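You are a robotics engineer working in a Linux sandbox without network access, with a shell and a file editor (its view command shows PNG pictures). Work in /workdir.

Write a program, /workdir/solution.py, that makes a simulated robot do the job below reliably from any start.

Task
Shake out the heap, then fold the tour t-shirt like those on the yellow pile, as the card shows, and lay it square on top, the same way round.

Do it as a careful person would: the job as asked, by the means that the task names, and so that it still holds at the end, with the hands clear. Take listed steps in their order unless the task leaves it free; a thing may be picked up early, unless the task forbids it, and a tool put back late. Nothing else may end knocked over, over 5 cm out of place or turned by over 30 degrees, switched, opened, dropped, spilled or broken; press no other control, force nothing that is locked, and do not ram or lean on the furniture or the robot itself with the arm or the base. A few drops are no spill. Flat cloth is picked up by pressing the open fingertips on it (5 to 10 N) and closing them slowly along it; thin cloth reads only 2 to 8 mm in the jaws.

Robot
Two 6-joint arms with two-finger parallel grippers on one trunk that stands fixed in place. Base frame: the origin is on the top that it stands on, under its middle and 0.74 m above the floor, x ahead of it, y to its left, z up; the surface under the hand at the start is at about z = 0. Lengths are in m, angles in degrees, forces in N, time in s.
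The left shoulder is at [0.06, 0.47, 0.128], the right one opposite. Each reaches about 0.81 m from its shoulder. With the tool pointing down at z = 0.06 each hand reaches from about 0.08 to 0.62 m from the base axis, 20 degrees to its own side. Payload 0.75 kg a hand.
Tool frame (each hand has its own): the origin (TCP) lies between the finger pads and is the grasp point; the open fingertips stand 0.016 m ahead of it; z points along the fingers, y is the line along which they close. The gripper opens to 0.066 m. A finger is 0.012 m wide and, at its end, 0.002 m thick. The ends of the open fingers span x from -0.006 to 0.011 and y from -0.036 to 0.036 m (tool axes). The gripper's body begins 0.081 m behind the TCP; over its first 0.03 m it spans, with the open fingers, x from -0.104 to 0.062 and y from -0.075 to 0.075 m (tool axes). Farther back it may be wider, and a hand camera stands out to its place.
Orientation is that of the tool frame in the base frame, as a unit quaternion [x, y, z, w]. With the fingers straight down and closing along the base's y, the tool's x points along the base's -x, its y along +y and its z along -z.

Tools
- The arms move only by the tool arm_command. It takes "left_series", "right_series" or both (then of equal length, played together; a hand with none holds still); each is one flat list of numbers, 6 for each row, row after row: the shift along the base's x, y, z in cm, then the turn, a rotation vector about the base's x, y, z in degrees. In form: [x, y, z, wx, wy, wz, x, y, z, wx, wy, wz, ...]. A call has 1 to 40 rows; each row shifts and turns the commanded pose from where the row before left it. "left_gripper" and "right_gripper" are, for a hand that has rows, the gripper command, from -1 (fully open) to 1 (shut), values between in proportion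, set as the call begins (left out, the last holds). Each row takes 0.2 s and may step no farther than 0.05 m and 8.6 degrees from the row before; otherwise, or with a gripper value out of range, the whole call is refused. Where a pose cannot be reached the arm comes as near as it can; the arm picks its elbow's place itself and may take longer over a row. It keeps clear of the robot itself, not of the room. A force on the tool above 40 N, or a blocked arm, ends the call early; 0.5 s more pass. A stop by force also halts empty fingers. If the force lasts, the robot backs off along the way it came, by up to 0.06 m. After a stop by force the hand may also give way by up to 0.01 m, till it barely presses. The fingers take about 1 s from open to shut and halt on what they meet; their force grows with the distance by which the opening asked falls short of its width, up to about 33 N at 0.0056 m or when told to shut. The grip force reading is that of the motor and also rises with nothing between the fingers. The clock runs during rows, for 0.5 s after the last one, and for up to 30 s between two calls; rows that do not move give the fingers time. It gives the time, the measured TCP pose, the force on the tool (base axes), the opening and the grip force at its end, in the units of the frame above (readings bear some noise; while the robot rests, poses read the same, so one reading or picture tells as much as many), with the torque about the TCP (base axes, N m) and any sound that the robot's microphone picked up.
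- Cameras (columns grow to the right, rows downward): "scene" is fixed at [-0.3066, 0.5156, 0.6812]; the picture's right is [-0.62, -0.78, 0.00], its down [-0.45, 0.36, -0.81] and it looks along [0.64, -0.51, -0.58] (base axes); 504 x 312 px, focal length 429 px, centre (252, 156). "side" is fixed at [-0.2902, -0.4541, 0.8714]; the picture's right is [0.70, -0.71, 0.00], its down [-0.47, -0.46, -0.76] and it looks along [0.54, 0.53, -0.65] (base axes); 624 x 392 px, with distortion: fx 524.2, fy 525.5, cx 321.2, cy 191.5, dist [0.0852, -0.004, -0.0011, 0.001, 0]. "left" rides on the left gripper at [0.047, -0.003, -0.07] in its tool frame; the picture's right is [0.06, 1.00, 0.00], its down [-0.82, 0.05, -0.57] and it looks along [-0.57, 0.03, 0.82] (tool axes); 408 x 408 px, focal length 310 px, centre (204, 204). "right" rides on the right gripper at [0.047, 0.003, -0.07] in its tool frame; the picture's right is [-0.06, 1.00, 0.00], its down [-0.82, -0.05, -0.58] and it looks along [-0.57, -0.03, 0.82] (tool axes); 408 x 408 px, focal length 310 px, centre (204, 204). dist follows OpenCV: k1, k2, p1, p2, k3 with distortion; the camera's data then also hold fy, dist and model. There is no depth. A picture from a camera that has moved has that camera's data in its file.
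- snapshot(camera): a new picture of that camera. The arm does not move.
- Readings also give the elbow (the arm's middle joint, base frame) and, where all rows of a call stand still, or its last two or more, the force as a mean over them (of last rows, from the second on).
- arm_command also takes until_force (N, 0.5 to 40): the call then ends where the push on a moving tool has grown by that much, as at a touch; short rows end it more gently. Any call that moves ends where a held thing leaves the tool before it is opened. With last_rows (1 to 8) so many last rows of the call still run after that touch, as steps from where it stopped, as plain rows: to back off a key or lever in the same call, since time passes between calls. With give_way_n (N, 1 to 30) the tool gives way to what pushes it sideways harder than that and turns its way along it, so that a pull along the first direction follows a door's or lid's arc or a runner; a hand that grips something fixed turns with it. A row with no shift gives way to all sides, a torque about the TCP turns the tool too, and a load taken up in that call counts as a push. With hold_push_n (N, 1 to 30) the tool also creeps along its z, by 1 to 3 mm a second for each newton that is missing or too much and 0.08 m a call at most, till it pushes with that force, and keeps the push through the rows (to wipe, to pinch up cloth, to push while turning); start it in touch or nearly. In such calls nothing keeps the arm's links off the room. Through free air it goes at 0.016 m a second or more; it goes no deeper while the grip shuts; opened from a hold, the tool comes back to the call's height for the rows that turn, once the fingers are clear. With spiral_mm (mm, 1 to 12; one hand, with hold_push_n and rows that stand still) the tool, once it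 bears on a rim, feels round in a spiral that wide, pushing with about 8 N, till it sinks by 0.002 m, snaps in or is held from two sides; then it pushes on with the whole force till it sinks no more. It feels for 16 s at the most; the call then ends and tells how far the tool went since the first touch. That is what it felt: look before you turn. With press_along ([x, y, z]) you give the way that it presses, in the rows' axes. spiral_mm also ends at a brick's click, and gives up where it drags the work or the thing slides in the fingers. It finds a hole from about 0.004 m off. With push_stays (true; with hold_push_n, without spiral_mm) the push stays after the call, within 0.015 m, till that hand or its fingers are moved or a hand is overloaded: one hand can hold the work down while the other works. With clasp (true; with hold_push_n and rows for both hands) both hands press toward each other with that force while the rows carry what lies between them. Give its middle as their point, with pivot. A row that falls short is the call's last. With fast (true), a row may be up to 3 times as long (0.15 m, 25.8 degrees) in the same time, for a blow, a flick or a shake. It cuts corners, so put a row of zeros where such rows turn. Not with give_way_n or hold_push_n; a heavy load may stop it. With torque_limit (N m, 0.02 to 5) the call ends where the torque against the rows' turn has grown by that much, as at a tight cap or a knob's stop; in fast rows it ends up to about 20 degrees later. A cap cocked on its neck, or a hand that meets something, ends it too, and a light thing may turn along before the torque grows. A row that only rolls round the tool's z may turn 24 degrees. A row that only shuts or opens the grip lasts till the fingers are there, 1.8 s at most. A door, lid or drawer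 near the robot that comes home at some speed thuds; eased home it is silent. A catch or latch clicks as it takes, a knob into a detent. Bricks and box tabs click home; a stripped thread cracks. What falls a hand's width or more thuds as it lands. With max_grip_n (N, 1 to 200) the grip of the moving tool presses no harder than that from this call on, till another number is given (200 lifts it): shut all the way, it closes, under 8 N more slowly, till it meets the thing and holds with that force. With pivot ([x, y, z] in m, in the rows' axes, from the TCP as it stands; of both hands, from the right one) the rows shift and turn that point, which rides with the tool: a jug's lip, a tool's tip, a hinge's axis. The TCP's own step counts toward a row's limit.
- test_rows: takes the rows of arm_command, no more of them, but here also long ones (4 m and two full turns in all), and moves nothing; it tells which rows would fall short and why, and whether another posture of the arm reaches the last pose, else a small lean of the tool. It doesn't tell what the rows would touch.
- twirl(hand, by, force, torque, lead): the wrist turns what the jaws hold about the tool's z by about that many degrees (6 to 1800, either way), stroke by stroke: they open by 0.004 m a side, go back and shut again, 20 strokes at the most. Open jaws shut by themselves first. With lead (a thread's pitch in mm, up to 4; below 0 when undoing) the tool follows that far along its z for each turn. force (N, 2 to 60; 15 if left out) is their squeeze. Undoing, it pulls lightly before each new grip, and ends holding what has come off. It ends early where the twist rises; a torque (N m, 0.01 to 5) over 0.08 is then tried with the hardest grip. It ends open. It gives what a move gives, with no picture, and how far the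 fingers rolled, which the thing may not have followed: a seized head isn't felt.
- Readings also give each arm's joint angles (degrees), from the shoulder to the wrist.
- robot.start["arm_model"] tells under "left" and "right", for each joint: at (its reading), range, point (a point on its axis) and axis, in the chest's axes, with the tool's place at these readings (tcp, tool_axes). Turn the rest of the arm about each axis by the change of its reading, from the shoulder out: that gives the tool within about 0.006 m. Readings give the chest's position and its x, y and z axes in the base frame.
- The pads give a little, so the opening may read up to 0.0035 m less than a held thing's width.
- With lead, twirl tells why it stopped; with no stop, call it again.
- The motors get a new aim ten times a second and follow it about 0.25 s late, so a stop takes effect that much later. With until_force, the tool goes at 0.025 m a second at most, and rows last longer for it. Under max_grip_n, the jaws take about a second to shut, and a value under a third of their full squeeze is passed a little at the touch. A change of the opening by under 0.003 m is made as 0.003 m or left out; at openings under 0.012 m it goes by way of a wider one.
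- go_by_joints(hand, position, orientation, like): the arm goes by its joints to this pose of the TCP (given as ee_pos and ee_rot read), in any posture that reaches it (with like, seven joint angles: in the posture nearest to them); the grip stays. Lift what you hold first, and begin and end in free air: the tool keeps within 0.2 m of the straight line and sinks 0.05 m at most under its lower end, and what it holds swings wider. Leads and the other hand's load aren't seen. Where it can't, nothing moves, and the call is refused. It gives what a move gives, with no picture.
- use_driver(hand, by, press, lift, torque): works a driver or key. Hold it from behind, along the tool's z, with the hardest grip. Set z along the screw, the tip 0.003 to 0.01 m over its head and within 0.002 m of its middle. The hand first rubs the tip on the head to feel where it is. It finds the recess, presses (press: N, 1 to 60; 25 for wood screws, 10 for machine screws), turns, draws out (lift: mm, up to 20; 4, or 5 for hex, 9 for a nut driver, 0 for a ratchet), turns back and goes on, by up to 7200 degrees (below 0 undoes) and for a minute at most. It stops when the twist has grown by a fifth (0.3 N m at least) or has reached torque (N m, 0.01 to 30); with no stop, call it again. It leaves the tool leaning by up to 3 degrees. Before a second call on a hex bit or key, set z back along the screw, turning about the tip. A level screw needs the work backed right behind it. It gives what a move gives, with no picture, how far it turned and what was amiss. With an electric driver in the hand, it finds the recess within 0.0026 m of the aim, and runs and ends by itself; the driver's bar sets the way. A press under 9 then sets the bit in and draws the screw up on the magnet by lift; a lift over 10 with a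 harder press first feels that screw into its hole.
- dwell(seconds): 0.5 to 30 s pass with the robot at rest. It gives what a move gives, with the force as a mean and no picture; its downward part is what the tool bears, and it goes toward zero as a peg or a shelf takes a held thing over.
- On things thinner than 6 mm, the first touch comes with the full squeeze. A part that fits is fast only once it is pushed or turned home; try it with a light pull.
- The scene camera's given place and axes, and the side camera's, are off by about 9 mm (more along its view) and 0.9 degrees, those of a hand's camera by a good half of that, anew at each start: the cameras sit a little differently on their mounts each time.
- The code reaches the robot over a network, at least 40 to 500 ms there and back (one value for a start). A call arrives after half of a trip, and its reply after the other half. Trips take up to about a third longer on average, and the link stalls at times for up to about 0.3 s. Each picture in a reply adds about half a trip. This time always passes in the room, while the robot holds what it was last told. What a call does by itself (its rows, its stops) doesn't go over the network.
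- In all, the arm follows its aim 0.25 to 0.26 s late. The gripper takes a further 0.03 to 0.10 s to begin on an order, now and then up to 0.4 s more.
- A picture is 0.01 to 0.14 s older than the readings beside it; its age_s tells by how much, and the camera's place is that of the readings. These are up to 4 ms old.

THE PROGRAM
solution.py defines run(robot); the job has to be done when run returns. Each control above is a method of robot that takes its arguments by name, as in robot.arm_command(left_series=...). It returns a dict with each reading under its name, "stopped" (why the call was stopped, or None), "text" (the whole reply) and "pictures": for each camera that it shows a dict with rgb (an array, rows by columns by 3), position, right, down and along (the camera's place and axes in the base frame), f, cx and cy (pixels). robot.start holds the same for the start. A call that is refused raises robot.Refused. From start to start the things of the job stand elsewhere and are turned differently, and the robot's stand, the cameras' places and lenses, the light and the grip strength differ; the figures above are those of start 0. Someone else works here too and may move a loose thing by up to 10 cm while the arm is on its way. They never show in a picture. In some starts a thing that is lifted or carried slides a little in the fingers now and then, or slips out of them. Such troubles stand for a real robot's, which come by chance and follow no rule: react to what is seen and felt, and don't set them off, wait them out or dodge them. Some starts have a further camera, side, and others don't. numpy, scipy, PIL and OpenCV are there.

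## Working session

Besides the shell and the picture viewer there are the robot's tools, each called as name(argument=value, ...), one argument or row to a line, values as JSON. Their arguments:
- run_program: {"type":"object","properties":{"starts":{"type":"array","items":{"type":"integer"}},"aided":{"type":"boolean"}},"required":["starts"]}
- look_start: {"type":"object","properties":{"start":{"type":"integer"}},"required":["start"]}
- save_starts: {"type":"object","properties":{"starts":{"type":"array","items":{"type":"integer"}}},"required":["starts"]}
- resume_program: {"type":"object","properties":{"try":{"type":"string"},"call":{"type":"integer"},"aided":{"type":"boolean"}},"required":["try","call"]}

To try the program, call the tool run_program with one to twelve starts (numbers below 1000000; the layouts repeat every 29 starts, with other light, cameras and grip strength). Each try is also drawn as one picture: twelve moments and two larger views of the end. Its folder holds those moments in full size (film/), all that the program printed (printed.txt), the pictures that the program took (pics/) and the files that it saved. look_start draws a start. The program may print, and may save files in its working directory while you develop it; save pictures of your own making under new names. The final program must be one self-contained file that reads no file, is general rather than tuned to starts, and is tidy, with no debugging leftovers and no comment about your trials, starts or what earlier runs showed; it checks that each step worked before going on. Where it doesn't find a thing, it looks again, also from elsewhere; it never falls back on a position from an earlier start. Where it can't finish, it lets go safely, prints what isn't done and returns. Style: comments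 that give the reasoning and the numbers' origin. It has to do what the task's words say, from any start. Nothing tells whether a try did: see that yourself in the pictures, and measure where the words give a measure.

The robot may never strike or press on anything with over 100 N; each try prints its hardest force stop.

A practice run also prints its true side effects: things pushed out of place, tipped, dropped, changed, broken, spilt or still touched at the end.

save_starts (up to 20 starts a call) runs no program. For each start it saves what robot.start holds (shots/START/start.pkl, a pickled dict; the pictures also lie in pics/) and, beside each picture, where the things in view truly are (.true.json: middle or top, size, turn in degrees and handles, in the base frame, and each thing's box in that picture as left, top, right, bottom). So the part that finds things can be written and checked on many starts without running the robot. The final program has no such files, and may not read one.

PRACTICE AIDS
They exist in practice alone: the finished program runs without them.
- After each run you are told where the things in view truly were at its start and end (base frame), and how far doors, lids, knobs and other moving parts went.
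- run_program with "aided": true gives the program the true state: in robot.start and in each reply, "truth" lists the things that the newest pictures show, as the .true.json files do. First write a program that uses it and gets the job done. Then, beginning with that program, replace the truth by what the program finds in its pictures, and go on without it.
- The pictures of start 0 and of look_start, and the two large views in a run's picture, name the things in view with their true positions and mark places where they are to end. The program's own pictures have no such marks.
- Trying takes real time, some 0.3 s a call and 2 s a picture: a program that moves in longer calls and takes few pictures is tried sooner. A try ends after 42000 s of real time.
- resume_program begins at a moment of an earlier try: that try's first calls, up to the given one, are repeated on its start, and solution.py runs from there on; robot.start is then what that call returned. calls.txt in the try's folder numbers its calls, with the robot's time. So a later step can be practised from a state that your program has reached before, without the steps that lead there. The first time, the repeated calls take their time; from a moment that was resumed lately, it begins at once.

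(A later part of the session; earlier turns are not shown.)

```bash
cd /workdir; cat src/70_job.py src/72_spread.py
```

```text
# --------------------------------------------------------------------- job

# Poses from which the two hand cameras together see all of the table between pile, card and edge.
LOOK = {"left": place((0.37, 0.31, 0.49), 38, -9, -162), "right": place((0.18, -0.04, 0.48), 48, 24, 148)}
LEFT_LOOK = place((0.22, 0.26, 0.55), 46, -18, -153)      # the most that the left one sees alone
PARK = {"left": place((0.35, 0.42, 0.3), roll=-90), "right": place((0.28, -0.33, 0.3), roll=90)}
# Views of the table with much lean and roll between them, which the calibration needs.
SURVEY = {"left": [place((0.3, 0.3, 0.25), -20), place((0.33, 0.1, 0.22), -10), place((0.33, 0.1, 0.22), roll=-80),
                   place((0.2, 0.2, 0.42), 30, 0, -165), place((0.45, 0.44, 0.42), 35, 0, -165), LOOK["left"]],
          "right": [place((0.3, -0.35, 0.25), -20), place((0.3, -0.2, 0.22), -10), place((0.3, -0.2, 0.22), roll=80),
                    place((0.33, -0.17, 0.42), 30, 0, 165), place((0.1, -0.22, 0.42), 30, 0, 165), LOOK["right"]]}


class OutOfSight(Trouble):
    """No cloth lies on the table beside the pile."""


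class Job:
    """The robot's arms, eyes and hands, and what they have found on the table."""

    def __init__(self, robot):
        self.arms = Arms(robot)
        self.eyes, self.hands = Eyes(self.arms), Hands(self.arms)
        self.table = None
        self.last_look = None, []       # the arms' reply at the last look, and its pictures

    def seconds(self):
        return self.arms.reply["time_s"]

    def survey(self):
        """Calibrate, and find the pile, the card and the free table."""
        pictures = []
        for poses in zip(*SURVEY.values()):
            self.arms.move().to(dict(zip(HANDS, poses))).run()
            pictures += self.eyes.snap(*HANDS)
        fixed = self.eyes.snap(*self.eyes.fixed)
        self.fit = self.arms.calibration.fit(pictures + fixed)
        self.arms.update_poses()
        self.eyes.learn_wood(pictures + fixed)
        top = self.eyes.top(pictures)
        # The pile covers more of the table than the heap does, and shows its print.
        places = [GRID[mask].mean(axis=0) for mask in patches(top.yellow) if area(mask) > 0.015]
        self.table = Table(self.find_pile(places), top)
        self.arms.room = self.table.room

    def find_pile(self, places):
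        """Look at each place from two sides, and from two more if need be."""
        for xy in places:
            pictures = []
            for picture in self.views_of(xy):
                pictures.append(picture)
                try:
                    pile = Pile(self.eyes, pictures)
                except Trouble:
                    continue
                if 0.8 * SHIRT_LENGTH < 2 * pile.length < 1.2 * SHIRT_LENGTH:
                    return pile
        raise Trouble("the pile is not found")

    def check_pile(self):
        """Whether the pile's own print shows; if that has moved, the pile is measured again."""
        old = self.table.pile
        pictures, label = self.print_near(old.lie.origin)
        if label is None or abs(label[2] - old.height) > 0.008:
            return False
        if length(label - old.label) > 0.01:
            pile = Pile(self.eyes, pictures)
            # Where the shirt touches the pile they look like one, and only the print's shift is known.
            if max(abs(pile.width - old.width), abs(pile.length - old.length)) > 0.01:
                pile.width, pile.length = old.width, old.length
                pile.lie = Lie(old.lie.origin + (label - old.label)[:2], old.lie.way)
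            self.table = Table(pile, self.table.top)
            self.arms.room = self.table.room
        return True

    def troubled(self, trouble):
        pass

    def print_near(self, xy):
        """Pictures of a place, and the middle of the print that they show there, or None."""
        pictures = []
        for picture in self.views_of(xy):
            pictures.append(picture)
            label = Pile.find_label(self.eyes, pictures)
            if label is not None:
                break
        return pictures, label

    def shirt_in(self, pictures, z=0.003):
        top = self.eyes.top(pictures, z)
        found = patches(top.yellow & ~self.table.pile.mask(0.015))
        if not found or area(found[0]) < 0.002:
            raise OutOfSight("the shirt is not in sight")
        return Patch(found[0], top)

    def look(self, z=0.003):
        """Let go and look from above at the shirt, whose edges lie at about the height z."""
        if self.last_look[0] is not self.arms.reply:
            self.hands.let_go()
            self.arms.move().to(LOOK).run({h: FULL_OPENING for h in HANDS})
            self.last_look = self.arms.reply, self.eyes.snap(*HANDS)
        return self.shirt_in(self.last_look[1], z)

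    def look_past_right_hand(self):
        """Let go with the left hand only, and look at the shirt with its camera."""
        self.hands.let_go(["left"])
        self.arms.move().to({"left": LEFT_LOOK}).run({"left": FULL_OPENING})
        return self.shirt_in(self.eyes.snap("left", *self.eyes.fixed))

    def views_of(self, xy):
        """Pictures of a place on the pile by the right hand's camera, from one side after the other."""
        self.hands.let_go()
        for shift in ((0.08, 0.02), (-0.06, 0.0), (0.02, 0.08), (0.06, -0.06)):
            pose = viewing("right", at(xy + shift, 0.38), at(xy, 0.04), 160)
            self.arms.move().to({"left": PARK["left"], "right": pose}).run({"right": FULL_OPENING})
            yield self.eyes.snap("right")[0]
# --------------------------------------------------------------- spreading

# Of each side of the shirt, the right hand takes the hem corner and the left hand the sleeve tip.
CORNER = {"right": HEM, "left": SLEEVE}
OUTWARD = {"right": toward(-45), "left": toward(13)}
# Laying down by two hands, row by row: the share of the way that is made, and the height as a share
# of the hanging length. The hands come straight down till the cloth's lower end lies on the table,
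# and then go forward about as fast as they sink, so that it is neither dragged nor piled up.
LAYING = np.array([[0, 1.16], [0, 1.065], [0, 0.97], [0, 0.87], [0, 0.775], [0.083, 0.715], [0.167, 0.655],
                   [0.25, 0.59], [0.333, 0.53], [0.417, 0.47], [0.5, 0.41], [0.583, 0.355], [0.667, 0.305],
                   [0.75, 0.25], [0.833, 0.195], [0.917, 0.145], [1, 0.09], [1, 0.025]])
DIAGONAL = length(SLEEVE + HEM * (1, -1))       # from a sleeve's tip to the opposite hem corner: no line is longer
TRAIL_VIEW = viewing("right", np.array([0.32, -0.14, 0.28]), np.array([0.33, 0.03, 0]), -35)


class Spread:
    """What is seen of the shirt: how its flat part lies, and how well its corners show."""

    def __init__(self, patch, guess=None):
        self.patch = patch
        self.lie = SHIRT.refined(guess, patch) if guess else SHIRT.fitted(patch, range(0, 360, 4))
        self.misses = SHIRT.misses(self.lie, patch)[0]
        self.matched = SHIRT.matched(self.lie, patch)
        # A heap comes to 0.4 at most by this count, a shirt that lies half open to 0.55 at least.
        self.recognised = SHIRT.likeness(self.lie, patch) + 2.5 * area(patch.mask) > 0.5
        inked = ~patch.top.yellow & patch.mask & (length(GRID - self.lie.place(PRINT)) < 0.07)
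        self.face_up = area(inked) > 0.002      # the disc covers 0.005 square metres
        self.tips, self.showing = {}, {}
        for key in itertools.product(HANDS, (1, -1)):
            self.tips[key], self.showing[key] = self.corner(*key)

    def corner(self, hand, side):
        """The tip that stands for a corner, and from 0 to 1 how near its place and how square it is."""
        due = self.lie.place(CORNER[hand] * (side, 1))
        tip = self.patch.tip_toward(self.lie.axes @ (OUTWARD[hand] * (side, 1)), due, 0.09)
        if tip is None:
            return due, 0.0
        return tip, np.exp(-(length(tip - due) / 0.06)**2) * self.patch.squareness(tip)

    def miss_near(self, uv, within):
        """How far the cloth's edge is from the pattern's, on average round a place of the pattern."""
        return self.misses[length(SHIRT.points - uv) < within].mean()

    def flat(self):
        """Collar and hem lie straight, as they will show or be pinched; the corners can still be drawn out."""
        return (area(self.patch.mask) > 0.9 * cv2.contourArea(SHIRT.corners.astype(np.float32))
                and self.miss_near((0, SHIRT_LENGTH), 0.13) < 0.009 and self.miss_near((0, 0), 0.1) < 0.014
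                and min(self.showing.values()) > 0.35)

    def spot(self, hand, side, line=None):
        tip = self.tips[hand, side]
        return corner_spot(tip, self.patch.outward_at(tip), line)


class Spreader:
    """Gets the shirt from a heap to lying flat and face down.

    Whatever a hanging cloth is held by, a corner hangs lowest. So one hand finds the ends of a
    diagonal; laid down by these the shirt shows a whole side, and laid down by that it is flat.
    """

    def __init__(self, job):
        self.job, self.arms, self.hands = job, job.arms, job.hands
        self.laid = []      # where the hands were when they last laid the shirt down
        self.progress = []      # how much of the outline matched, step by step, since the last diagonal
        self.turned = False

    def free_x(self, y, gap):
        """How far ahead a thing may be at y if it is to keep this gap from the card."""
        xs = np.arange(0.36, 0.62, 0.005)
        blocked = sample(self.job.table.space, np.c_[xs, np.full(len(xs), y)]) < 0
        return (xs[blocked.argmax()] if blocked.any() else xs[-1]) - gap

    def trail(self, hanging):
        """Hang the shirt from the left hand, shake it and lay it toward +y; returns a spot at its loose end."""
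        first = np.array([min(0.33, self.free_x(0, 0.16)), -0.05])
        way = np.array([0.03, hanging + 0.06])      # longer than the cloth, which draws it straight
        roll = np.clip(self.arms.pose["left"][5], -120, 0)
        move = self.arms.move().by(UP * 0.07, ["left"], CALM)
        move.to({"left": place(at(first, 0.605), 40, 0, roll), "right": PARK["right"]})
        for _ in range(2):
            move.by(-UP * 0.13, ["left"], rows=1).by(UP * 0.13, ["left"], rows=1)
        move.wait(2 * ROW).to({"left": place(at(first + 0.08 * way, hanging - 0.03), 30, 0, roll)})
        move.to({"left": place(at(first + 0.5 * way, hanging / 2), 0, 0, roll)})
        move.to({"left": at(first + 0.87 * way, 0.07), "right": TRAIL_VIEW})
        move.to({"left": at(first + way, 0.035)}, CALM).run()
        self.hands.check("left")
        self.laid = [self.arms.pose["left"][:2]]
        cloth = self.job.shirt_in(self.job.eyes.snap("right"))
        tip = cloth.farthest_from(self.laid[0])
        return corner_spot(tip, cloth.outward_at(tip))

    def shake_out(self, height):
        """Take the heap in the middle with wide open fingers; held there, it hangs some 0.4 m long."""
        middle = self.job.look().centre
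        self.hands.pinch({"left": Spot(middle - (FULL_OPENING / 2, 0), 0, FULL_OPENING, range(-30, 31, 15), height)})
        return self.trail(0.42)

    def take_back(self):
        """Lift a badly laid shirt off the pile by the part that lies nearest to the left arm."""
        pile = self.job.table.pile
        spots = [Spot(pile.lie.place((u, v)), pile.lie.way, 0.05, range(-90, 91, 15), pile.height + PRESS)
                 for u in (-0.05, 0, 0.05) for v in (0.04, 0, -0.04)]
        self.hands.let_go()
        for spot in sorted(spots, key=lambda s: length(s.inner - SHOULDER["left"][:2])):
            if spot.choices(self.arms.room, "left"):
                self.hands.pinch({"left": spot})
                self.arms.move().by(UP * 0.35, ["left"], CALM).run()
                return self.trail(0.45)
        raise Trouble("the shirt on the pile is out of reach")

    def stretch(self, spot):
        """Go from one lowest corner to the next till the trail is a diagonal, and lay the shirt down by its ends."""
        for tries_left in (2, 1, 0):
            self.hands.let_go()
            self.hands.pinch({"left": spot})
            spot = self.trail(DIAGONAL - CORNER_GRIP)
            # Hems and cuffs curl, which takes some 3 cm off a trail.
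            whole = length(spot.inner - self.laid[0]) > DIAGONAL - 2 * CORNER_GRIP - 0.036
            if (whole or not tries_left) and spot.choices(self.arms.room, "right"):
                self.hands.pinch({"right": spot})
                return self.lay_by_diagonal()

    def hang(self, span, depth, squared):
        """Hang the shirt, depth long, from both hands and shake it."""
        hands = self.hands
        high, line = np.array([0.32, 0.11 if squared else 0.15]), hands.held["left"] - hands.held["right"]
        move = self.arms.move().by(UP * 0.07, speed=CALM)
        move.to(hands.pair((high + hands.held["right"] + line / 2) / 2, 88 + wrap(heading(line) - 88) / 3,
                           min(span, length(line)), 0.6 * depth, squared=squared))
        move.to(hands.pair(high, 88, span, 1.14 * depth, squared=squared))
        for _ in range(2):
            move.by(-UP * 0.1, rows=1).by(UP * 0.1, rows=1)
        move.wait(3 * ROW).run()
        hands.check(*HANDS)

    def lay(self, span, depth, first, last, squared):
        """Lay the hanging shirt down; first and last are the middle between the hands and their line's heading."""
        move = self.arms.move()
        for k, (made, height) in enumerate(LAYING):
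            turned = min(made * (2.5 - 1.5 * made), 1)      # the line is straight before much cloth is down
            x, y, way = np.add(first, np.subtract(last, first) * (made, made, turned))
            # A sleeve sticks out farther than a hem corner, so the left hand is the higher one.
            tilt = 0.07 * min(height, 1) * squared
            move.to(self.hands.pair(np.array([x, y]), way, span, height * depth, tilt, squared=squared),
                    rows=1 if k else 5)
        move.run()
        self.hands.check(*HANDS)
        self.laid = [self.arms.pose[h][:2] for h in HANDS]

    def lay_by_diagonal(self):
        """Laid down from a diagonal, the shirt shows the sleeve that is on the side of the held hem corner."""
        held = self.hands.held
        span = min(length(held["left"] - held["right"]) + 0.015, DIAGONAL - 2 * CORNER_GRIP)
        last = np.array([min(0.42, self.free_x(-0.05, 0.085)), -0.05]) + span / 2 * toward(82)
        self.hang(span, 0.33, 0)
        self.lay(span, 0.33, (0.16, 0.14, 78), (*last, 82), 0)
        self.progress = []
        # If it is the right hand that has the hem corner, it keeps it, and the left takes that sleeve.
        seen = Spread(self.job.look_past_right_hand())
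        for side in (1, -1):
            spot = self.side_spots(seen, side)["left"]
            near = length(seen.lie.place(HEM * (side, 1)) - self.arms.pose["right"][:2]) < 0.14
            if seen.recognised and near and seen.showing["left", side] > 0.2 and spot.choices(self.arms.room, "left"):
                self.progress.append(seen.matched)
                self.hands.pinch({"left": spot})
                return self.lay_by_side()
        self.laid = self.laid[:1]       # else it has a sleeve, and that is the tip to go on from

    def side_ends(self):
        """Where the fingertips are when the shirt has been laid out by its far side."""
        return {h: self.job.table.layout.place(CORNER[h] - CORNER_GRIP * OUTWARD[h]) for h in HANDS}

    def side_spots(self, seen, side):
        line = heading(seen.tips["left", side] - seen.tips["right", side])
        return bound_for({h: seen.spot(h, side, line) for h in HANDS}, self.side_ends())

    def lay_by_side(self):
        ends, held = self.side_ends(), self.hands.held
        line, depth = ends["left"] - ends["right"], SLEEVE[0] + HEM[0]
        span = min(length(held["left"] - held["right"]) + 0.02, length(line) + 0.006)
        self.hang(span, depth, 1)
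        self.lay(span, depth, (0.04, 0.12, 104), (*(ends["right"] + line / 2), heading(line)), 1)
        self.hands.let_go(sweep=at(0.03 * toward(-15), 0))

    def by_a_side(self, seen):
        """Lay the shirt out again by the side whose corners show best, if one does."""
        gains = [seen.matched - m for m in self.progress]
        if len(gains) > 3 and gains[-4] < 0.1:
            return False
        # The side that is held ends as side 1, so the shirt turns over when it is held by side -1.
        # That is wanted when the print is up, and worth a try when the last step gained nothing.
        stuck = bool(gains) and abs(gains[-1]) < 0.12 and not self.turned
        wanted = -1 if seen.face_up or stuck else 1
        worth = {s: seen.showing["right", s] * np.sqrt(seen.showing["left", s]) for s in (1, -1)}
        for side in sorted(worth, key=lambda s: -worth[s] * ((3 if stuck else 1.7) if s == wanted else 1)):
            spots = self.side_spots(seen, side)
            if worth[side] > 0.3 and pinch_poses(self.arms.room, spots):
                self.progress.append(seen.matched)
                self.turned = side < 0
                self.hands.pinch(spots)
                self.lay_by_side()
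                return True
        return False

    def by_a_sleeve(self, seen):
        """From a sleeve's tip, the opposite hem corner hangs lowest."""
        for side in sorted((1, -1), key=lambda s: -seen.showing["left", s]):
            spot = seen.spot("left", side)
            if seen.showing["left", side] > 0.5 and spot.choices(self.arms.room, "left"):
                self.stretch(spot)
                return True
        return False

    def by_a_tip(self, patch):
        """What lies farthest from where the shirt was last held is a corner."""
        held = np.linspace(self.laid[0], self.laid[-1], 20)
        for tip in patch.edge[np.argsort(-cKDTree(held).query(patch.edge)[0])][::10]:
            spot = corner_spot(tip, patch.outward_at(tip))
            if spot.choices(self.arms.room, "left"):
                return self.stretch(spot)
        raise Trouble("the shirt is out of reach")

    def done(self, seen):
        return seen.flat() and not seen.face_up and abs(wrap(seen.lie.way - self.job.table.layout.way)) < 15

    def step(self, seen):
        """One step toward flat, by the shortest way that what is seen allows."""
        if not self.laid:
            # The heap is some 7 cm high; each pinch that misses it goes deeper.
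            self.stretch(retried(self.shake_out, (0.05, 0.03, 0.012)))
        elif not (seen.recognised and (self.by_a_side(seen) or self.by_a_sleeve(seen))):
            self.by_a_tip(seen.patch)
```

```bash
cd /workdir; cat src/10_kin.py src/30_arms.py
```

```text
import itertools

import cv2
import numpy as np
from scipy.spatial import cKDTree
from scipy.spatial.transform import Rotation

HANDS = ("left", "right")
OTHER = {"left": "right", "right": "left"}
UP = np.array([0.0, 0.0, 1.0])


class Trouble(Exception):
    """A step did not have the effect that it should have had."""


class Missed(Trouble):
    """A pinch did not take what it was meant to; the shirt still lies as it lay."""


def retried(step, choices=range(3)):
    """Run a step with one choice after the other, as long as its pinch misses."""
    for choice in choices[:-1]:
        try:
            return step(choice)
        except Missed:
            continue
    return step(choices[-1])


# ---------------------------------------------------------------- geometry

def rx(deg):
    c, s = np.cos(np.radians(deg)), np.sin(np.radians(deg))
    return np.array([[1, 0, 0], [0, c, -s], [0, s, c]])


def ry(deg):
    c, s = np.cos(np.radians(deg)), np.sin(np.radians(deg))
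    return np.array([[c, 0, s], [0, 1, 0], [-s, 0, c]])


def rz(deg):
    c, s = np.cos(np.radians(deg)), np.sin(np.radians(deg))
    return np.array([[c, -s, 0], [s, c, 0], [0, 0, 1]])


def turn(vector):
    """Rotation matrix of a rotation vector in degrees."""
    return cv2.Rodrigues(np.radians(np.asarray(vector, float)))[0]


def turn_vector(matrix):
    return Rotation.from_matrix(matrix).as_rotvec(degrees=True)


def unit(v):
    v = np.asarray(v, float)
    return v / np.maximum(np.linalg.norm(v, axis=-1, keepdims=True), 1e-12)


def length(v):
    return np.linalg.norm(v, axis=-1)


def heading(v):
    return np.degrees(np.arctan2(v[1], v[0]))


def toward(deg):
    return rz(deg)[:2, 0]


def wrap(deg):
    return (deg + 180) % 360 - 180


def at(xy, z):
    return np.array([xy[0], xy[1], z], float)


# -------------------------------------------------------------- kinematics
# Link lengths, the upper arm's crank angle and the joint ranges are those of
# robot.start["arm_model"], less its third joint, which is locked. The elbow
# alone has less room than given there: it folds to 153 degrees.

SHOULDER = {"left": np.array([0.06, 0.47, 0.128]), "right": np.array([0.06, -0.47, 0.128])}
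UPPER_ARM, FOREARM, HAND, CRANK = 0.3059, 0.300, 0.1997, 11.25
JOINT_LOW = np.array([-175.0, -104, 2, -175, -105, -175])
JOINT_HIGH = np.array([175.0, 70, 153, 175, 126, 175])
FLANGE = np.array([[0.0, 0, 1], [0, 1, 0], [-1, 0, 0]])
TIP = 0.016          # the fingertips stand this far ahead of the TCP
FULL_OPENING = 0.066


def links(hand, q):
    """Elbow, wrist, TCP and tool axes at the joint angles q (right-handed on both arms)."""
    fore = rz(q[0]) @ ry(q[1] + q[2] - 90)
    elbow = SHOULDER[hand] + rz(q[0]) @ ry(q[1] + CRANK)[:, 2] * UPPER_ARM
    wrist = elbow + fore[:, 0] * FOREARM
    axes = fore @ rx(q[3]) @ ry(q[4]) @ rx(q[5]) @ FLANGE
    return elbow, wrist, wrist + axes[:, 2] * HAND, axes


def joints(hand, pos, axes):
    """Joint angles for a pose, elbow up and wrist bent forward; beyond reach, the arm is straight."""
    w = pos - axes[:, 2] * HAND - SHOULDER[hand]
    d = np.clip(length(w), 0.05, UPPER_ARM + FOREARM - 1e-6)
    raised = np.arccos((UPPER_ARM**2 + d * d - FOREARM**2) / (2 * UPPER_ARM * d))
    shoulder = np.degrees(np.arctan2(length(w[:2]), w[2]) - raised) - CRANK
    elbow = np.degrees(np.arccos((d * d - UPPER_ARM**2 - FOREARM**2) / (2 * UPPER_ARM * FOREARM))) + CRANK
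    m = (rz(heading(w)) @ ry(shoulder + elbow - 90)).T @ axes @ FLANGE.T
    wrist = [np.arctan2(m[1, 0], -m[2, 0]), np.arccos(np.clip(m[0, 0], -1, 1)), np.arctan2(m[0, 1], m[0, 2])]
    return np.array([heading(w), shoulder, elbow, *np.degrees(wrist)])


# A pose is [x, y, z, out, side, roll]: the TCP, how far the fingers lean from straight down
# (away from the shoulder, and to the left of that) and their roll; at roll 0 they close across
# the arm's own upright plane. Straight lines between such poses never wind the wrist up.

DOWN = ry(90) @ FLANGE
WRIST_REACH = UPPER_ARM + FOREARM - 0.018     # a quite straight elbow follows badly
WRIST_NEAR = 0.216      # with the elbow folded to 3 degrees from its stop


def place(point, out=0.0, side=0.0, roll=0.0):
    return np.r_[point, out, side, roll].astype(float)


def bearing(hand, point):
    return heading(np.asarray(point)[:2] - SHOULDER[hand][:2])


def axes_of(hand, pose):
    return rz(bearing(hand, pose)) @ turn((pose[4], -pose[3], 0)) @ DOWN @ rz(pose[5])


def pose_of(hand, pos, axes):
    local = rz(-bearing(hand, pos)) @ axes
    lean = unit(np.cross(-UP, local[:, 2])) * np.degrees(np.arccos(np.clip(-local[2, 2], -1, 1)))
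    return place(pos, -lean[1], lean[0], heading((DOWN.T @ turn(-lean) @ local)[:, 0]))


def beyond(hand, pose, count=6):
    """How far a pose is out of reach in metres; a degree past the range of the first joints counts 1 mm."""
    axes = axes_of(hand, pose)
    q = joints(hand, pose[:3], axes)
    past = np.maximum(JOINT_LOW + 3 - q, q - JOINT_HIGH + 3)[:count].max()
    return max(length(pose[:3] - axes[:, 2] * HAND - SHOULDER[hand]) - WRIST_REACH, past / 1000, 0)


def cramped(hand, pose):
    """Whether the fingers point out so far that the wrist is too near the shoulder, or nearly straight."""
    axes, outward = axes_of(hand, pose), pose[:3] - SHOULDER[hand]
    wrist, q = outward - axes[:, 2] * HAND, joints(hand, pose[:3], axes)
    return length(wrist) < WRIST_NEAR or wrist[:2] @ unit(outward[:2]) < 0.055 or q[4] * np.cos(np.radians(q[3])) < 18


def eased(hand, pose):
    """The pose, leaning as much out or in as its place calls for, rolled within range, or else drawn in."""
    pose = np.array(pose, float)
    while beyond(hand, pose, 5) > 0 and not cramped(hand, pose):
        pose[3] += 1
    while cramped(hand, pose) and pose[3] > -50:
        pose[3] -= 1
    rolled = pose[5] + wrap(joints(hand, pose[:3], axes_of(hand, pose))[5] - pose[5])
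    pose[5] += np.clip(rolled, -170, 170) - rolled
    for _ in range(25):
        if beyond(hand, pose, 5) == 0:
            break
        pose[:3] -= 0.004 * unit(pose[:3] - axes_of(hand, pose)[:, 2] * HAND - SHOULDER[hand])
    return pose
# -------------------------------------------------------------------- room

class Room:
    """What the arms have to keep clear of: card, pile, table, the cameras' post and each other."""
    MARGIN = 0.012
    # Balls (x, y, z, radius in tool axes) that fill the gripper's extents as described.
    GRIPPER = np.array([[0, -0.053, -0.098, 0.022], [0, 0.053, -0.098, 0.022], [0.037, 0, -0.1, 0.025],
                        [-0.078, 0, -0.103, 0.027], [-0.04, 0, -0.108, 0.03], [0, 0, -0.115, 0.037],
                        [0, 0, -0.16, 0.037], [0, -0.035, -0.045, 0.016], [0, 0.035, -0.045, 0.016]])
    POST, POST_FOOT, ARM_FOOT = 0.025, 0.05, 0.095      # radii
    # Small steps of a pose that count alike: leaning is preferred to leaving the place.
    STEPS = np.diag([0.0005, 0.0005, 0, 1, 1, 0])[[0, 1, 3, 4]]

    def __init__(self, solid=((9.0, 9.0, 0.0),)):
        self.solid = cKDTree(solid)

    def balls(self, hand, pose):
        axes = axes_of(hand, pose)
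        elbow, wrist = links(hand, joints(hand, pose[:3], axes))[:2]
        return (np.vstack([pose[:3] + self.GRIPPER[:, :3] @ axes.T, np.linspace(wrist, elbow, 10)]),
                np.r_[self.GRIPPER[:, 3], np.full(10, 0.035)])

    def gap(self, poses):
        """The least clearance of one or both arms; the fingertips themselves may touch."""
        balls = {h: self.balls(h, p) for h, p in poses.items()}
        gaps = []
        for hand, (points, radii) in balls.items():
            post = length(points[:, :2]) - np.where(points[:, 2] < 0.08, self.POST_FOOT, self.POST)
            foot = np.where(points[:, 2] < 0.19, length(points[:, :2] - SHOULDER[hand][:2]) - self.ARM_FOOT, 1)
            gaps.append((np.min([post, foot, points[:, 2], self.solid.query(points)[0]], axis=0) - radii).min())
        return min(*gaps, self.between(*balls.values()))

    @staticmethod
    def between(first, second=None):
        return (length(first[0][:, None] - second[0]) - first[1][:, None] - second[1]).min() if second else np.inf

    def cleared(self, poses, movable):
        """The poses, with those of the movable hands leaned and shifted till they are in reach and clear."""
        poses = {h: eased(h, p) if h in movable else p for h, p in poses.items()}
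        for _ in range(12):
            gap = self.gap(poses)
            if gap > self.MARGIN - 0.002:
                break
            gains = np.array([[self.gap({**poses, h: eased(h, poses[h] + s)}) - gap for s in self.STEPS]
                              for h in movable])
            if not gains.any():
                break
            steps = gains * min((self.MARGIN - gap) / (gains**2).sum(), 8 / abs(gains).max())
            poses.update({h: eased(h, poses[h] + s @ self.STEPS) for h, s in zip(movable, steps)})
        return poses


# -------------------------------------------------------------------- arms

ROW = 0.2                           # seconds
PLAIN_ROW, FAST_ROW = (0.049, 8.4), (0.147, 25.0)     # a little under the limits of a row
BRISK, CALM, GENTLE = 0.45, 0.24, 0.12    # speeds in m/s


class Arms:
    """Both arms, with the poses that they were last sent to, all in true (calibrated) terms."""

    def __init__(self, robot):
        self.robot, self.reply = robot, robot.start
        self.calibration = Calibration(set(robot.start["pictures"]) | set(HANDS))
        self.room = Room()
        self.opening = {h: robot.start[h + "_width"] for h in HANDS}
        self.aim, self.pose = {}, {}
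        self.take_readings()

    def take_readings(self):
        """After a stop the robot aims at where its hands are, and so must the next rows."""
        self.aim = {h: (np.array(self.reply[h + "_ee_pos"], float),
                        Rotation.from_quat(self.reply[h + "_ee_rot"]).as_matrix()) for h in HANDS}
        self.update_poses()

    def update_poses(self):
        self.pose = {h: pose_of(h, *self.calibration.true_tool(h, *self.aim[h])) for h in HANDS}

    def width(self, hand):
        return self.reply[hand + "_width"]

    def holds(self, hand):
        """Empty shut jaws read 0, and cloth in them 2 mm or more."""
        return self.opening[hand] == 0 and self.width(hand) > 0.0007

    def move(self):
        return Move(self)

    def play(self, paths, openings):
        """Run one row for each pose of the paths; returns why the robot stopped, if it did."""
        moving = [h for h in HANDS if h in openings or np.ptp(paths[h], axis=0).any()]
        aims = {h: [self.aim[h]] + [self.calibration.reading_for(h, p[:3], axes_of(h, p)) for p in paths[h][1:]]
                for h in moving or HANDS}
        rows = np.array([[np.r_[b[0] - a[0], turn_vector(b[1] @ a[1].T)] for a, b in zip(aim, aim[1:])]
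                         for aim in aims.values()])
        steps = np.stack([length(rows[..., :3]), length(rows[..., 3:])], axis=-1).max(axis=0)
        options = {"fast": True} if (steps > PLAIN_ROW).any() else {}
        parts = np.maximum(np.ceil((steps / FAST_ROW).max(axis=1)), 1).astype(int)
        rows = np.repeat(rows / parts[:, None], parts, axis=1) * [100, 100, 100, 1, 1, 1]
        options.update({h + "_gripper": 1 - 2 * w / FULL_OPENING for h, w in openings.items()})
        self.opening.update(openings)
        text = ""
        for first in range(0, rows.shape[1], 40):
            series = {h + "_series": r[first:first + 40].ravel().round(4).tolist() for h, r in zip(aims, rows)}
            self.reply = self.robot.arm_command(**series, **options)
            text += self.reply["text"]
            if self.reply["stopped"]:
                self.take_readings()
                return self.reply["stopped"]
        for hand in aims:
            self.aim[hand], self.pose[hand] = aims[hand][-1], paths[hand][-1]
            if hand + " hand out of reach" in text:
                self.anchor(hand)
        return None

    def anchor(self, hand):
        """A row that falls short shifts all that follow it; a move by joints sets the aim right again."""
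        pos, axes = self.aim[hand]
        try:
            self.reply = self.robot.go_by_joints(
                hand=hand, position=pos.tolist(), orientation=Rotation.from_matrix(axes).as_quat().tolist(),
                like=list(self.reply[hand + "_joint angles"]))
        except self.robot.Refused:
            self.take_readings()


class Move:
    """Legs of a movement of both hands, gathered so that they run without a halt between them."""

    def __init__(self, arms):
        self.arms = arms
        self.paths = {h: [arms.pose[h]] for h in HANDS}
        self.last = dict(arms.pose)

    def to(self, goals, speed=BRISK, rows=None):
        """A straight leg to a pose, or to a point with the fingers as they are, for each hand named."""
        room, named = self.arms.room, list(goals)
        self.last.update({h: np.r_[g, self.last[h][len(g):]] for h, g in goals.items()})
        first = {h: path[-1] for h, path in self.paths.items()}
        final = room.cleared({**first, **{h: self.last[h] for h in named}}, named)
        steps = {h: final[h] - first[h] for h in HANDS}
        if rows is None:
            rows = max(int(np.ceil(max(length(s[:3]) / (speed * ROW), length(s[3:]) / 21, 0.1)))
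                       for s in steps.values())
        for k in range(1, rows + 1):
            poses = room.cleared({h: first[h] + steps[h] * k / rows for h in HANDS}, named)
            for hand in HANDS:
                self.paths[hand].append(poses[hand])
        return self

    def straight(self, goals, rows):
        """A leg to poses that are known to be in reach and clear, which are kept to exactly."""
        for hand, path in self.paths.items():
            path += list(np.linspace(path[-1], goals.get(hand, path[-1]), rows + 1)[1:])
        self.last.update(goals)
        return self

    def by(self, shift, hands=HANDS, speed=BRISK, rows=None):
        return self.to({h: self.last[h][:3] + shift for h in hands}, speed, rows)

    def wait(self, seconds):
        for path in self.paths.values():
            path += [path[-1]] * round(seconds / ROW)
        return self

    def run(self, openings=None):
        return self.arms.play(self.paths, openings or {})


def fingertips(axes, opening):
    """The corners of both fingers' ends, from the TCP."""
    return np.array([[x, y * opening / 2, TIP] for x in (-0.004, 0.008) for y in (-1, 1)]) @ axes.T


def touching(hand, point, axes, opening):
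    """The pose with the middle between the fingertips over a point and the lowest of them at its height."""
    tips = fingertips(axes, opening)
    return pose_of(hand, point - at(tips.mean(axis=0), tips[:, 2].min()), axes)


def raised(poses, height):
    return {h: p + [0, 0, height, 0, 0, 0] for h, p in poses.items()}


def viewing(hand, point, target, roll):
    """The pose at point, near the roll given, that shows the target just clear of the fingertips."""
    offset, camera = MOUNT[hand]
    axes = axes_of(hand, place(point, roll=roll))
    for _ in range(3):
        sight = unit(target - point - axes @ offset)
        axes = turn(np.degrees(np.cross(axes @ camera @ unit((0, -0.2, 1)), sight))) @ axes
    pose = pose_of(hand, point, axes)
    pose[5] = roll
    return pose
```

```bash
cd /workdir; cat src/40_see.py src/50_table.py; cat dev/goD.py
```

```text
# ------------------------------------------------------------------ seeing

GRID = map_xy(np.indices(MAP_SHAPE)[::-1].transpose(1, 2, 0))     # table coordinates of all map cells
NORMAL_WEIGHT = 0.015     # when outlines are compared, 10 degrees between them count as 2.6 mm


def yellowness(rgb):
    """Log of green over blue, which shade leaves alone: grey 0, wood near 0.4, the shirts over 0.7."""
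    soft = blur(rgb, 0.7) + 6
    return np.log(soft[..., 1] / soft[..., 2])


def polygon(corners):
    mask = np.zeros(MAP_SHAPE, np.uint8)
    cv2.fillPoly(mask, [np.round(map_cell(corners) * 16).astype(np.int32)], 1, shift=4)
    return mask > 0


def patches(mask):
    """The connected parts of a mask with their holes filled, largest first."""
    outlines = cv2.findContours(mask.astype(np.uint8), cv2.RETR_EXTERNAL, cv2.CHAIN_APPROX_NONE)[0]
    return [cv2.drawContours(np.zeros(mask.shape, np.uint8), [c], 0, 1, -1) > 0
            for c in sorted(outlines, key=cv2.contourArea, reverse=True)[:6] if cv2.contourArea(c) > 12]


def area(mask):
    return mask.sum() * CELL**2


def distance_to(mask):
    return cv2.distanceTransform((~mask).astype(np.uint8), cv2.DIST_L2, 5) * CELL


def sample(image, xy):
    """A map's values at table points."""
    cells = np.clip(np.round(map_cell(xy)).astype(int), 0, np.subtract(MAP_SHAPE[::-1], 1))
    return image[cells[..., 1], cells[..., 0]]


class Eyes:
    """Takes pictures and tells cloth from wood in them."""

    def __init__(self, arms):
        self.arms = arms
        self.fixed = [n for n in arms.robot.start["pictures"] if n not in HANDS]
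        self.wood = {}

    def snap(self, *names):
        shots = [Picture(n, self.arms.robot.snapshot(camera=n)["pictures"][n]) for n in names]
        return [self.arms.calibration.correct(p) for p in shots]

    def learn_wood(self, pictures):
        """Each camera has its own colour cast: take the commonest tint within the arms' reach."""
        near = length(GRID - (0.3, 0.0)) < 0.33
        for name in {p.name for p in pictures}:
            tints = np.concatenate([p.on_map(yellowness(p.rgb))[near] for p in pictures if p.name == name])
            counts, edges = np.histogram(tints, np.arange(0.24, 0.6, 0.02))
            self.wood[name] = edges[counts.argmax()] + 0.01

    def excess(self, picture):
        return yellowness(picture.rgb) - self.wood[picture.name]

    def top(self, pictures, z=0.003):
        return Top([(p, self.excess(p)) for p in pictures], z)

    def prints(self, picture, z):
        """Pixels of the round prints in a picture: holes in the yellow that are 8 cm across."""
        outlines, nesting = cv2.findContours((self.excess(picture) > 0.1).astype(np.uint8),
                                             cv2.RETR_CCOMP, cv2.CHAIN_APPROX_NONE)
        found = []
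        for k, outline in enumerate(outlines):
            if nesting[0, k, 3] >= 0 and len(outline) > 30:
                rim = picture.on_plane(outline[:, 0], UP * z)[:, :2].astype(np.float32)
                centre, radius = cv2.minEnclosingCircle(rim)
                if 0.03 < radius < 0.055 and cv2.contourArea(rim) > 0.65 * np.pi * radius**2:
                    moments = cv2.moments(rim)
                    found.append(picture.project(at((moments["m10"], moments["m01"]), 0) / moments["m00"] + UP * z))
        return found


class Top:
    """The table from above, put together from pictures as if all in them lay at the height z."""

    def __init__(self, views, z):
        total, tint = np.full(MAP_SHAPE, 1e-6, np.float32), np.zeros(MAP_SHAPE, np.float32)
        self.rgb = np.zeros(MAP_SHAPE + (3,), np.float32)
        self.bare = np.zeros(MAP_SHAPE, bool)
        for picture, excess in views:
            # Robot, card and print are greyer than wood; their blurred rims would pass for wood.
            clear = picture.on_map(shrink(excess > -0.11, 3).astype(np.float32), z) > 0.99
            here = picture.on_map(excess, z)
            self.bare |= clear & (here < 0.1)
            # The steepest view counts by far the most, as it shifts raised cloth the least.
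            weight = clear * np.exp(-5 * length(GRID - picture.pos[:2]) / picture.pos[2]).astype(np.float32)
            total += weight
            tint += weight * here
            self.rgb += weight[..., None] * picture.on_map(picture.rgb, z)
        self.seen = total > 2e-6
        self.rgb /= total[..., None]
        self.bare = grow(shrink(self.bare, 1), 1)
        self.yellow = (tint / total > 0.19) & ~self.bare     # halfway between wood and cloth

    def cloth_at(self, xy):
        for mask in patches(self.yellow):
            if sample(mask, xy):
                return Patch(mask, self)
        raise Trouble("no cloth is seen round the print")


class Patch:
    """A piece of cloth seen from above: its mask, and its outline with the outward normals."""

    def __init__(self, mask, top):
        self.mask, self.top = mask, top
        found = cv2.findContours(mask.astype(np.uint8), cv2.RETR_EXTERNAL, cv2.CHAIN_APPROX_NONE)[0]
        cells = max(found, key=len)[:, 0]
        self.outline = map_xy(cells)
        normals = unit(sample(np.dstack(np.gradient(blur(mask, 2))), self.outline))
        # Where something hides the cloth, the mask's outline is not the cloth's edge.
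        true = sample(grow(top.bare, 3), self.outline)
        self.edge, self.normals = (self.outline + normals * CELL / 2)[true], normals[true]
        self.points = GRID[mask]
        self.centre = self.points.mean(axis=0)
        self.search = cKDTree(np.c_[self.edge, NORMAL_WEIGHT * self.normals])

    def tip_toward(self, direction, near=None, within=np.inf):
        """The point that sticks out farthest in a direction, of those near a place."""
        points = self.outline if near is None else self.outline[length(self.outline - near) < within]
        return points[np.argmax(points @ direction)] if len(points) else None

    def farthest_from(self, xy):
        return self.outline[np.argmax(length(self.outline - xy))]

    def nearest_to(self, xy):
        return self.outline[np.argmin(length(self.outline - xy))]

    def outward_at(self, tip):
        """The heading in which a corner points."""
        near = length(self.points - tip)
        return heading(tip - self.points[near < near.min() + 0.05].mean(axis=0))

    def squareness(self, tip):
        """1 for a square corner, less for a bunched or a blunt one; its rounded tip makes 90 degrees look like 98."""
        ring = np.array([toward(a) for a in range(0, 360, 4)])
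        angles = np.array([4 * sample(self.mask, tip + r * ring).sum() for r in (0.025, 0.05)])
        return (np.minimum(angles, 98) / np.maximum(angles, 98)).min()


class Lie:
    """How a flat thing lies: its origin and the heading of its v axis; u runs to the right of v."""

    def __init__(self, origin, way):
        self.origin, self.way = np.asarray(origin, float), way
        self.axes = rz(way - 90)[:2, :2]

    def place(self, uv):
        return self.origin + np.asarray(uv) @ self.axes.T

    def local(self, xy):
        return (np.asarray(xy) - self.origin) @ self.axes


class Outline:
    """Points of a flat thing's edge with their outward normals, in its own axes."""

    def __init__(self, points, normals):
        self.points, self.normals = np.array(points), np.array(normals)

    def misses(self, lie, patch):
        """For each point of the outline, how far the nearest edge point is, and which it is."""
        return patch.search.query(np.c_[lie.place(self.points), NORMAL_WEIGHT * self.normals @ lie.axes.T])

    def agreement(self, lie, patch):
        """For each point of the outline, from 0 to 1 how well the patch's edge follows it."""
        return np.exp(-(self.misses(lie, patch)[0] / 0.008)**2)

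    def refined(self, lie, patch, tolerances=(0.02, 0.014, 0.01, 0.01, 0.008, 0.008)):
        """The lie, moved step by step onto the parts of the edge that are near."""
        for tolerance in tolerances:
            miss, nearest = self.misses(lie, patch)
            weight = np.exp(-(miss / tolerance)**2)
            slopes = np.c_[self.normals, (self.points[:, ::-1] * (-1, 1) * self.normals).sum(axis=1)]
            off = ((lie.local(patch.edge[nearest]) - self.points) * self.normals).sum(axis=1)
            step = np.linalg.solve(slopes.T * weight @ slopes + np.diag([1, 1, 0.02]), slopes.T * weight @ off)
            lie = Lie(lie.place(step[:2]), lie.way + np.degrees(step[2]))
        return lie


class Shape(Outline):
    """A symmetric outline, given by the corners of its right half from the bottom up."""
    SPACING = 0.005

    def __init__(self, half):
        self.corners = np.vstack([half, np.array(half)[::-1] * (-1, 1)])
        points, normals, telling = [], [], []
        for a, b in zip(self.corners, np.roll(self.corners, -1, axis=0)):
            n = max(round(length(b - a) / self.SPACING), 1)
            points += [a + (b - a) * (k + 0.5) / n for k in range(n)]
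            normals += [unit((b - a)[::-1] * (1, -1))] * n
            telling += [min(np.sqrt(20 / n), 1)] * n      # any fold could pass for a long straight side
        super().__init__(points, normals)
        self.telling = np.array(telling)

    def matched(self, lie, patch, weights=1.0):
        """The length of outline that the patch's edge follows."""
        return (weights * self.agreement(lie, patch)).sum() * self.SPACING

    def likeness(self, lie, patch):
        """What speaks for a lie, less what speaks against it: a part folded over stays inside the outline."""
        outside = distance_to(polygon(lie.place(self.corners)))[patch.mask]
        return self.matched(lie, patch, self.telling) - 15 * area(outside > 0.012) - 1.5 * outside.max()

    def fitted(self, patch, ways):
        """The lie, of about these headings, that matches most of the edge.

        Each edge point votes for where the shape's middle would be if it were
        a point of the shape with the same normal.
        """
        middle, found = self.points.mean(axis=0), []
        points, normals = patch.edge[::3], patch.normals[::3]
        bins = np.arange(-0.24, 0.241, 0.008)
        for way in ways:
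            axes = Lie((0, 0), way).axes
            i, j = np.nonzero(normals @ axes @ self.normals.T > 0.97)
            votes = points[i] - (self.points[j] - middle) @ axes.T - patch.centre
            counts = blur(np.histogram2d(*votes.T, bins=(bins, bins), weights=self.telling[j])[0], 0.7)
            peak = bins[list(np.unravel_index(counts.argmax(), counts.shape))] + 0.004
            found.append((counts.max(), Lie(patch.centre + peak - axes @ middle, way)))
        best = [self.refined(lie, patch) for _, lie in sorted(found, key=lambda f: -f[0])[:30]]
        return max(best, key=lambda lie: self.likeness(lie, patch))


class Oblong:
    """A folded shirt seen from above, measured along its own middle line; its origin is its lower end."""

    def __init__(self, patch, way):
        self.patch, self.lie = patch, Lie(patch.centre, way)
        for _ in range(3):
            u, v = self.lie.local(patch.points).T
            low, high = np.percentile(v, (0.3, 99.7))
            self.length = high - low + CELL
            # The ends are left out: the corners of hem and shoulders are rounded or slant.
            self.stations = np.linspace(0.1, 0.9, 9) * (self.length - 0.04) + 0.02
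            sides = np.array([np.percentile(u[abs(v - low - s) < 0.008], (0, 100)) for s in self.stations])
            slope, middle = np.polyfit(self.stations, sides.mean(axis=1), 1)
            self.lie = Lie(self.lie.place((middle, low - CELL / 2)), self.lie.way - np.degrees(np.arctan(slope)))
        self.widths = sides[:, 1] - sides[:, 0] + CELL

    def ends_at(self, across):
        """Where the cloth begins and ends along a line that lies so far from the middle line."""
        u, v = self.lie.local(self.patch.points).T
        near = abs(u - across)
        return np.percentile(v[near < near.min() + 0.008], (0, 100)) + (-CELL / 2, CELL / 2)
# ---------------------------------------------------------- shirt and table

# The flat shirt in metres, as measured from above: u across from the middle, v up from the hem.
HEM, SLEEVE, SEAM = np.array([0.168, 0.0]), np.array([0.271, 0.365]), np.array([0.165, 0.437])
SHIRT_LENGTH = 0.472
COLLAR = [(0.063, SHIRT_LENGTH), (0.025, 0.459)]
SHIRT = Shape([HEM, (0.168, 0.285), (0.218, 0.272), SLEEVE, SEAM, *COLLAR])
PRINT = np.array([0.0, 0.318])


class Pile:
    """The folded shirts: how the top one lies (v toward its collar), its size and its height."""

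    def __init__(self, eyes, pictures):
        self.label = self.find_label(eyes, pictures)
        if self.label is None:
            raise Trouble("the pile's print is not seen")
        self.height = self.label[2]
        patch = eyes.top(pictures, self.height).cloth_at(self.label)
        centre, sides, angle = cv2.minAreaRect(patch.outline.astype(np.float32))
        # The print sits toward the fold, away from the collar.
        quarter = max(range(4), key=lambda k: toward(angle + 90 * k) @ (centre - self.label[:2]))
        self.length, self.width = sides[quarter % 2], sides[1 - quarter % 2]
        # The corners are rounded, so the sides lie some 3 mm inside the rectangle round them.
        u, v = self.width / 2 - 0.004, self.length / 2 - 0.003
        self.lie = Shape([(u, -v), (u, v)]).refined(Lie(centre, angle + 90 * quarter), patch)

    @staticmethod
    def find_label(eyes, pictures):
        """The point, 1.5 to 12 cm above the table, at which most sight lines to a print meet, or None."""
        lines = [(p.pos, unit(p.rays(pixel))) for p in pictures for pixel in eyes.prints(p, 0.04)]
        origins, rays = np.reshape(lines, (-1, 2, 3)).transpose(1, 0, 2)
        across = np.eye(3) - rays[:, :, None] * rays[:, None]

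        def meeting(used):
            return np.linalg.solve(across[used].sum(axis=0), np.einsum("kij,kj->i", across[used], origins[used]))

        points = [meeting([i, j]) for i in range(len(rays)) for j in range(i) if rays[i] @ rays[j] < 0.98]
        groups = [length(np.einsum("kij,kj->ki", across, p - origins)) < 0.005 for p in points if 0.015 < p[2] < 0.12]
        return meeting(max(groups, key=sum)) if max(map(sum, groups), default=0) > 1 else None

    def mask(self, margin):
        return polygon(self.lie.place(np.array([[1, 1], [1, -1], [-1, -1], [-1, 1]])
                                      * (self.width / 2 + margin, self.length / 2 + margin)))


class Table:
    """Where the table is free, and the place on it at which the shirt can lie flat."""

    def __init__(self, pile, top):
        self.pile, self.top = pile, top
        free = top.seen.copy()
        for mask in patches(top.yellow):
            free |= mask
        free = shrink(grow(free, 6), 4) & ~pile.mask(0.006)
        self.space = distance_to(~free) - distance_to(free)
        # What hides the wood beyond the work area is the card, which leans back by 20 degrees.
        card = ~free & ~pile.mask(0.02) & (GRID[..., 0] > 0.4) & (abs(GRID[..., 1]) < 0.4)
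        foot = GRID[::4, ::4][card[::4, ::4]]
        self.room = Room([at(p + (0.34 * z, 0), z) for z in np.arange(0, 0.28, 0.018) for p in foot]
                         + [at(p, pile.height) for p in GRID[::4, ::4][pile.mask(0)[::4, ::4]]])
        self.layout = self.find_layout()

    def find_layout(self):
        """The hem goes toward the right arm, which has to reach its corners, the sleeves to the left arm."""
        origins = np.mgrid[0.16:0.36:0.005, -0.12:0.1:0.005].reshape(2, -1).T
        found = []
        for way in range(74, 107, 4):
            points = origins[:, None] + Lie((0, 0), way).place(SHIRT.points[::2])
            spare = sample(self.space, points).min(axis=1)
            worth = np.minimum(spare, 0.025) + 0.2 * np.minimum(spare, 0.05) - 0.1 * origins[:, 1] - abs(way - 92) / 3000
            found.append((worth.max(), Lie(origins[worth.argmax()], way)))
        return max(found, key=lambda f: f[0])[1]
A_={'HEM_SIDES':(1,-1)}; S0={'STACK_THICK':0}; SS={'STACK_SWEEP':(.025,.012)}; HI={'STACK_END':.04}; LO={'STACK_END':.022}
F_={'HEM_SHORT':-.006}
LANES={0:{**LO,**F_},28:{**A_,**LO,**SS},21:{**A_,'HEM_SWEEP':None,**HI,**F_},11:{'HEM_END':.04,**HI,**SS},8:{**A_,'HEM_END':.04,**S0,**F_},18:{'ACROSS':0,'HEM_SWEEP':(.035,.015),**S0,**SS},
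 3:{**A_,'HEM_END':.022,'HEM_SWEEP':(.035,.015),**SS},1:{'HEM_END':.022,'HEM_GRIP':.026,**LO,**S0},2:{**A_,'HEM_GRIP':.026,**HI,**S0},4:{'HEM_GRIP':.038,**SS,**F_},6:{**A_,'HEM_GRIP':.038,'ACROSS':0,**LO,**F_},23:{'HEM_SWEEP':None,**HI,**SS,**F_}}
def mm(x): return (np.asarray(x)*1e3).round().astype(int).tolist()
def after(cls,name,fn,before=None):
    f=getattr(cls,name)
    def w(s,*a,**k):
        if before: before(s,*a)
        r=f(s,*a,**k)
        if fn: fn(s,r,*a)
        return r
    setattr(cls,name,w)
def watch(J,R):
    """notes and extra pictures"""
    H,A,E=J.hands,J.arms,J.eyes; pinch,let_go=H.pinch,H.let_go; J.stage='spread'; J.why=0; tr=lambda:R.truth.get('tour t-shirt')
    def stage(n): return lambda *a:setattr(J,'stage',n if isinstance(n,str) else n(*a))
    def pinch2(spots):
        if J.why: R.note('say',J.why); J.why=0
        R.note('spots',spots={h:vars(s) for h,s in spots.items()})
        try: pinch(spots)
        finally: R.note('pinch',w={h:A.width(h) for h in spots},pose=dict(A.pose))
        if J.stage in('hem','stack','mend'): E.snap(*spots)
    def let_go2(hs=HANDS,sweep=None):
        if any(A.holds(h) for h in HANDS):
            R.note('release',w={h:A.width(h) for h in HANDS},pose=dict(A.pose))
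            if J.stage in('hem','stack','mend'): E.snap(*HANDS,*E.fixed)
        let_go(hs,sweep)
    H.pinch,H.let_go=pinch2,let_go2
    def looked(s,r,*a):
        if J.fresh:
            if J.stage!='spread': E.snap(*E.fixed)
            R.note('look',J.stage,truth=tr())
    after(Job,'look',looked,lambda s,*a:setattr(J,'fresh',J.last_look[0] is not A.reply))
    after(Job,'look_past_right_hand',lambda *a:R.note('look','keep',truth=tr()))
    def surveyed(*a):
        p=J.table.pile; R.note('cal',fit=J.fit,errors=A.calibration.errors,wood=E.wood)
        R.note('pile',origin=p.lie.origin,way=p.lie.way,size=(p.width,p.length,p.height),label=p.label,layout=(J.table.layout.origin,J.table.layout.way),truth=dict(R.truth),space=J.table.space.astype(np.float16))
    after(Job,'survey',surveyed)
    after(Job,'print_near',lambda s,r,*a:R.note('label',label=r[1],n=len(r[0])))
    after(Job,'check_pile',lambda s,r:R.note('say','pile%d'%r))
    after(Job,'troubled',lambda s,r,x:(R.note('trouble',text=str(x)),setattr(J,'stage','spread')))
    after(Spread,'__init__',lambda s,*a:R.note('spread',matched=s.matched,rec=s.recognised,up=s.face_up,lie=(s.lie.origin,s.lie.way),area=area(s.patch.mask),showing=s.showing,flat=s.flat()))
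    after(Oblong,'__init__',lambda s,*a:(R.note('lie',lie=(s.lie.origin,s.lie.way),size=s.length,widths=s.widths),R.note('say','O%d%s'%(s.length*1e3,mm(s.widths[::4])))))
    for k in('by_a_side','by_a_sleeve','by_a_tip','take_back'): after(Spreader,k,None,lambda *a,k=k:setattr(J,'why',k[5:]))
    after(Spreader,'trail',lambda s,r,*a:(R.note('look','trail',truth=tr(),held=s.laid[0]),R.note('say','%d'%(1e3*length(r.inner-s.laid[0])))))
    after(Folder,'fold_side',stage(lambda s,r,g,side:'side%d'%side))
    after(Folder,'strip',stage('hem'))
    after(Folder,'collar_found',lambda s,r,st,g:(R.note('look','drag',truth=tr(),pose=dict(A.pose),collar=r,guess=g.origin),R.note('say','c%s'%mm(g.local(r)))))
    after(Stacker,'lift',None,stage(lambda s,*a:'mend' if a[-1] else 'stack'))
    after(Stacker,'hanging',lambda *a:(E.snap(*E.fixed),R.note('look','hang',truth=tr(),pose=dict(A.pose),w={h:A.width(h) for h in HANDS})))
    f=Stacker.misses
    def misses(s):
        try: r=f(s)
        finally: E.snap(*E.fixed); R.note('look','end',truth=tr(),all=dict(R.truth))
        R.note('say','off%s th%d out%s'%(mm(r[0]),r[1]*1e3,mm(r[2]))); s.n=getattr(s,'n',0)+1
        return (r[0],1,r[2]) if s.n==1 and FORCE else r
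    Stacker.misses=misses
    def step(s,seen):
        if R.t>TMAX: raise TimeoutError('tmax')
    after(Spreader,'step',None,step)
FORCE,TMAX,SLACK=True,250,.015
def job(R):
    J=Job(R); watch(J,R)
    try: work(J); R.note('say','DONE')
    except (Trouble,TimeoutError) as x: R.note('say','END '+str(x))
def run(robot):
    import traceback
    cv2.setNumThreads(1)
    R=Logged(robot); R.until=time.time()+140*60; V=LANES.get(int(os.getcwd().split('start')[-1].split('_')[0]),{}); globals().update(V); R.note('variant',V=V)
    try: job(R)
    except Exception: R.note('error',text=traceback.format_exc())
```

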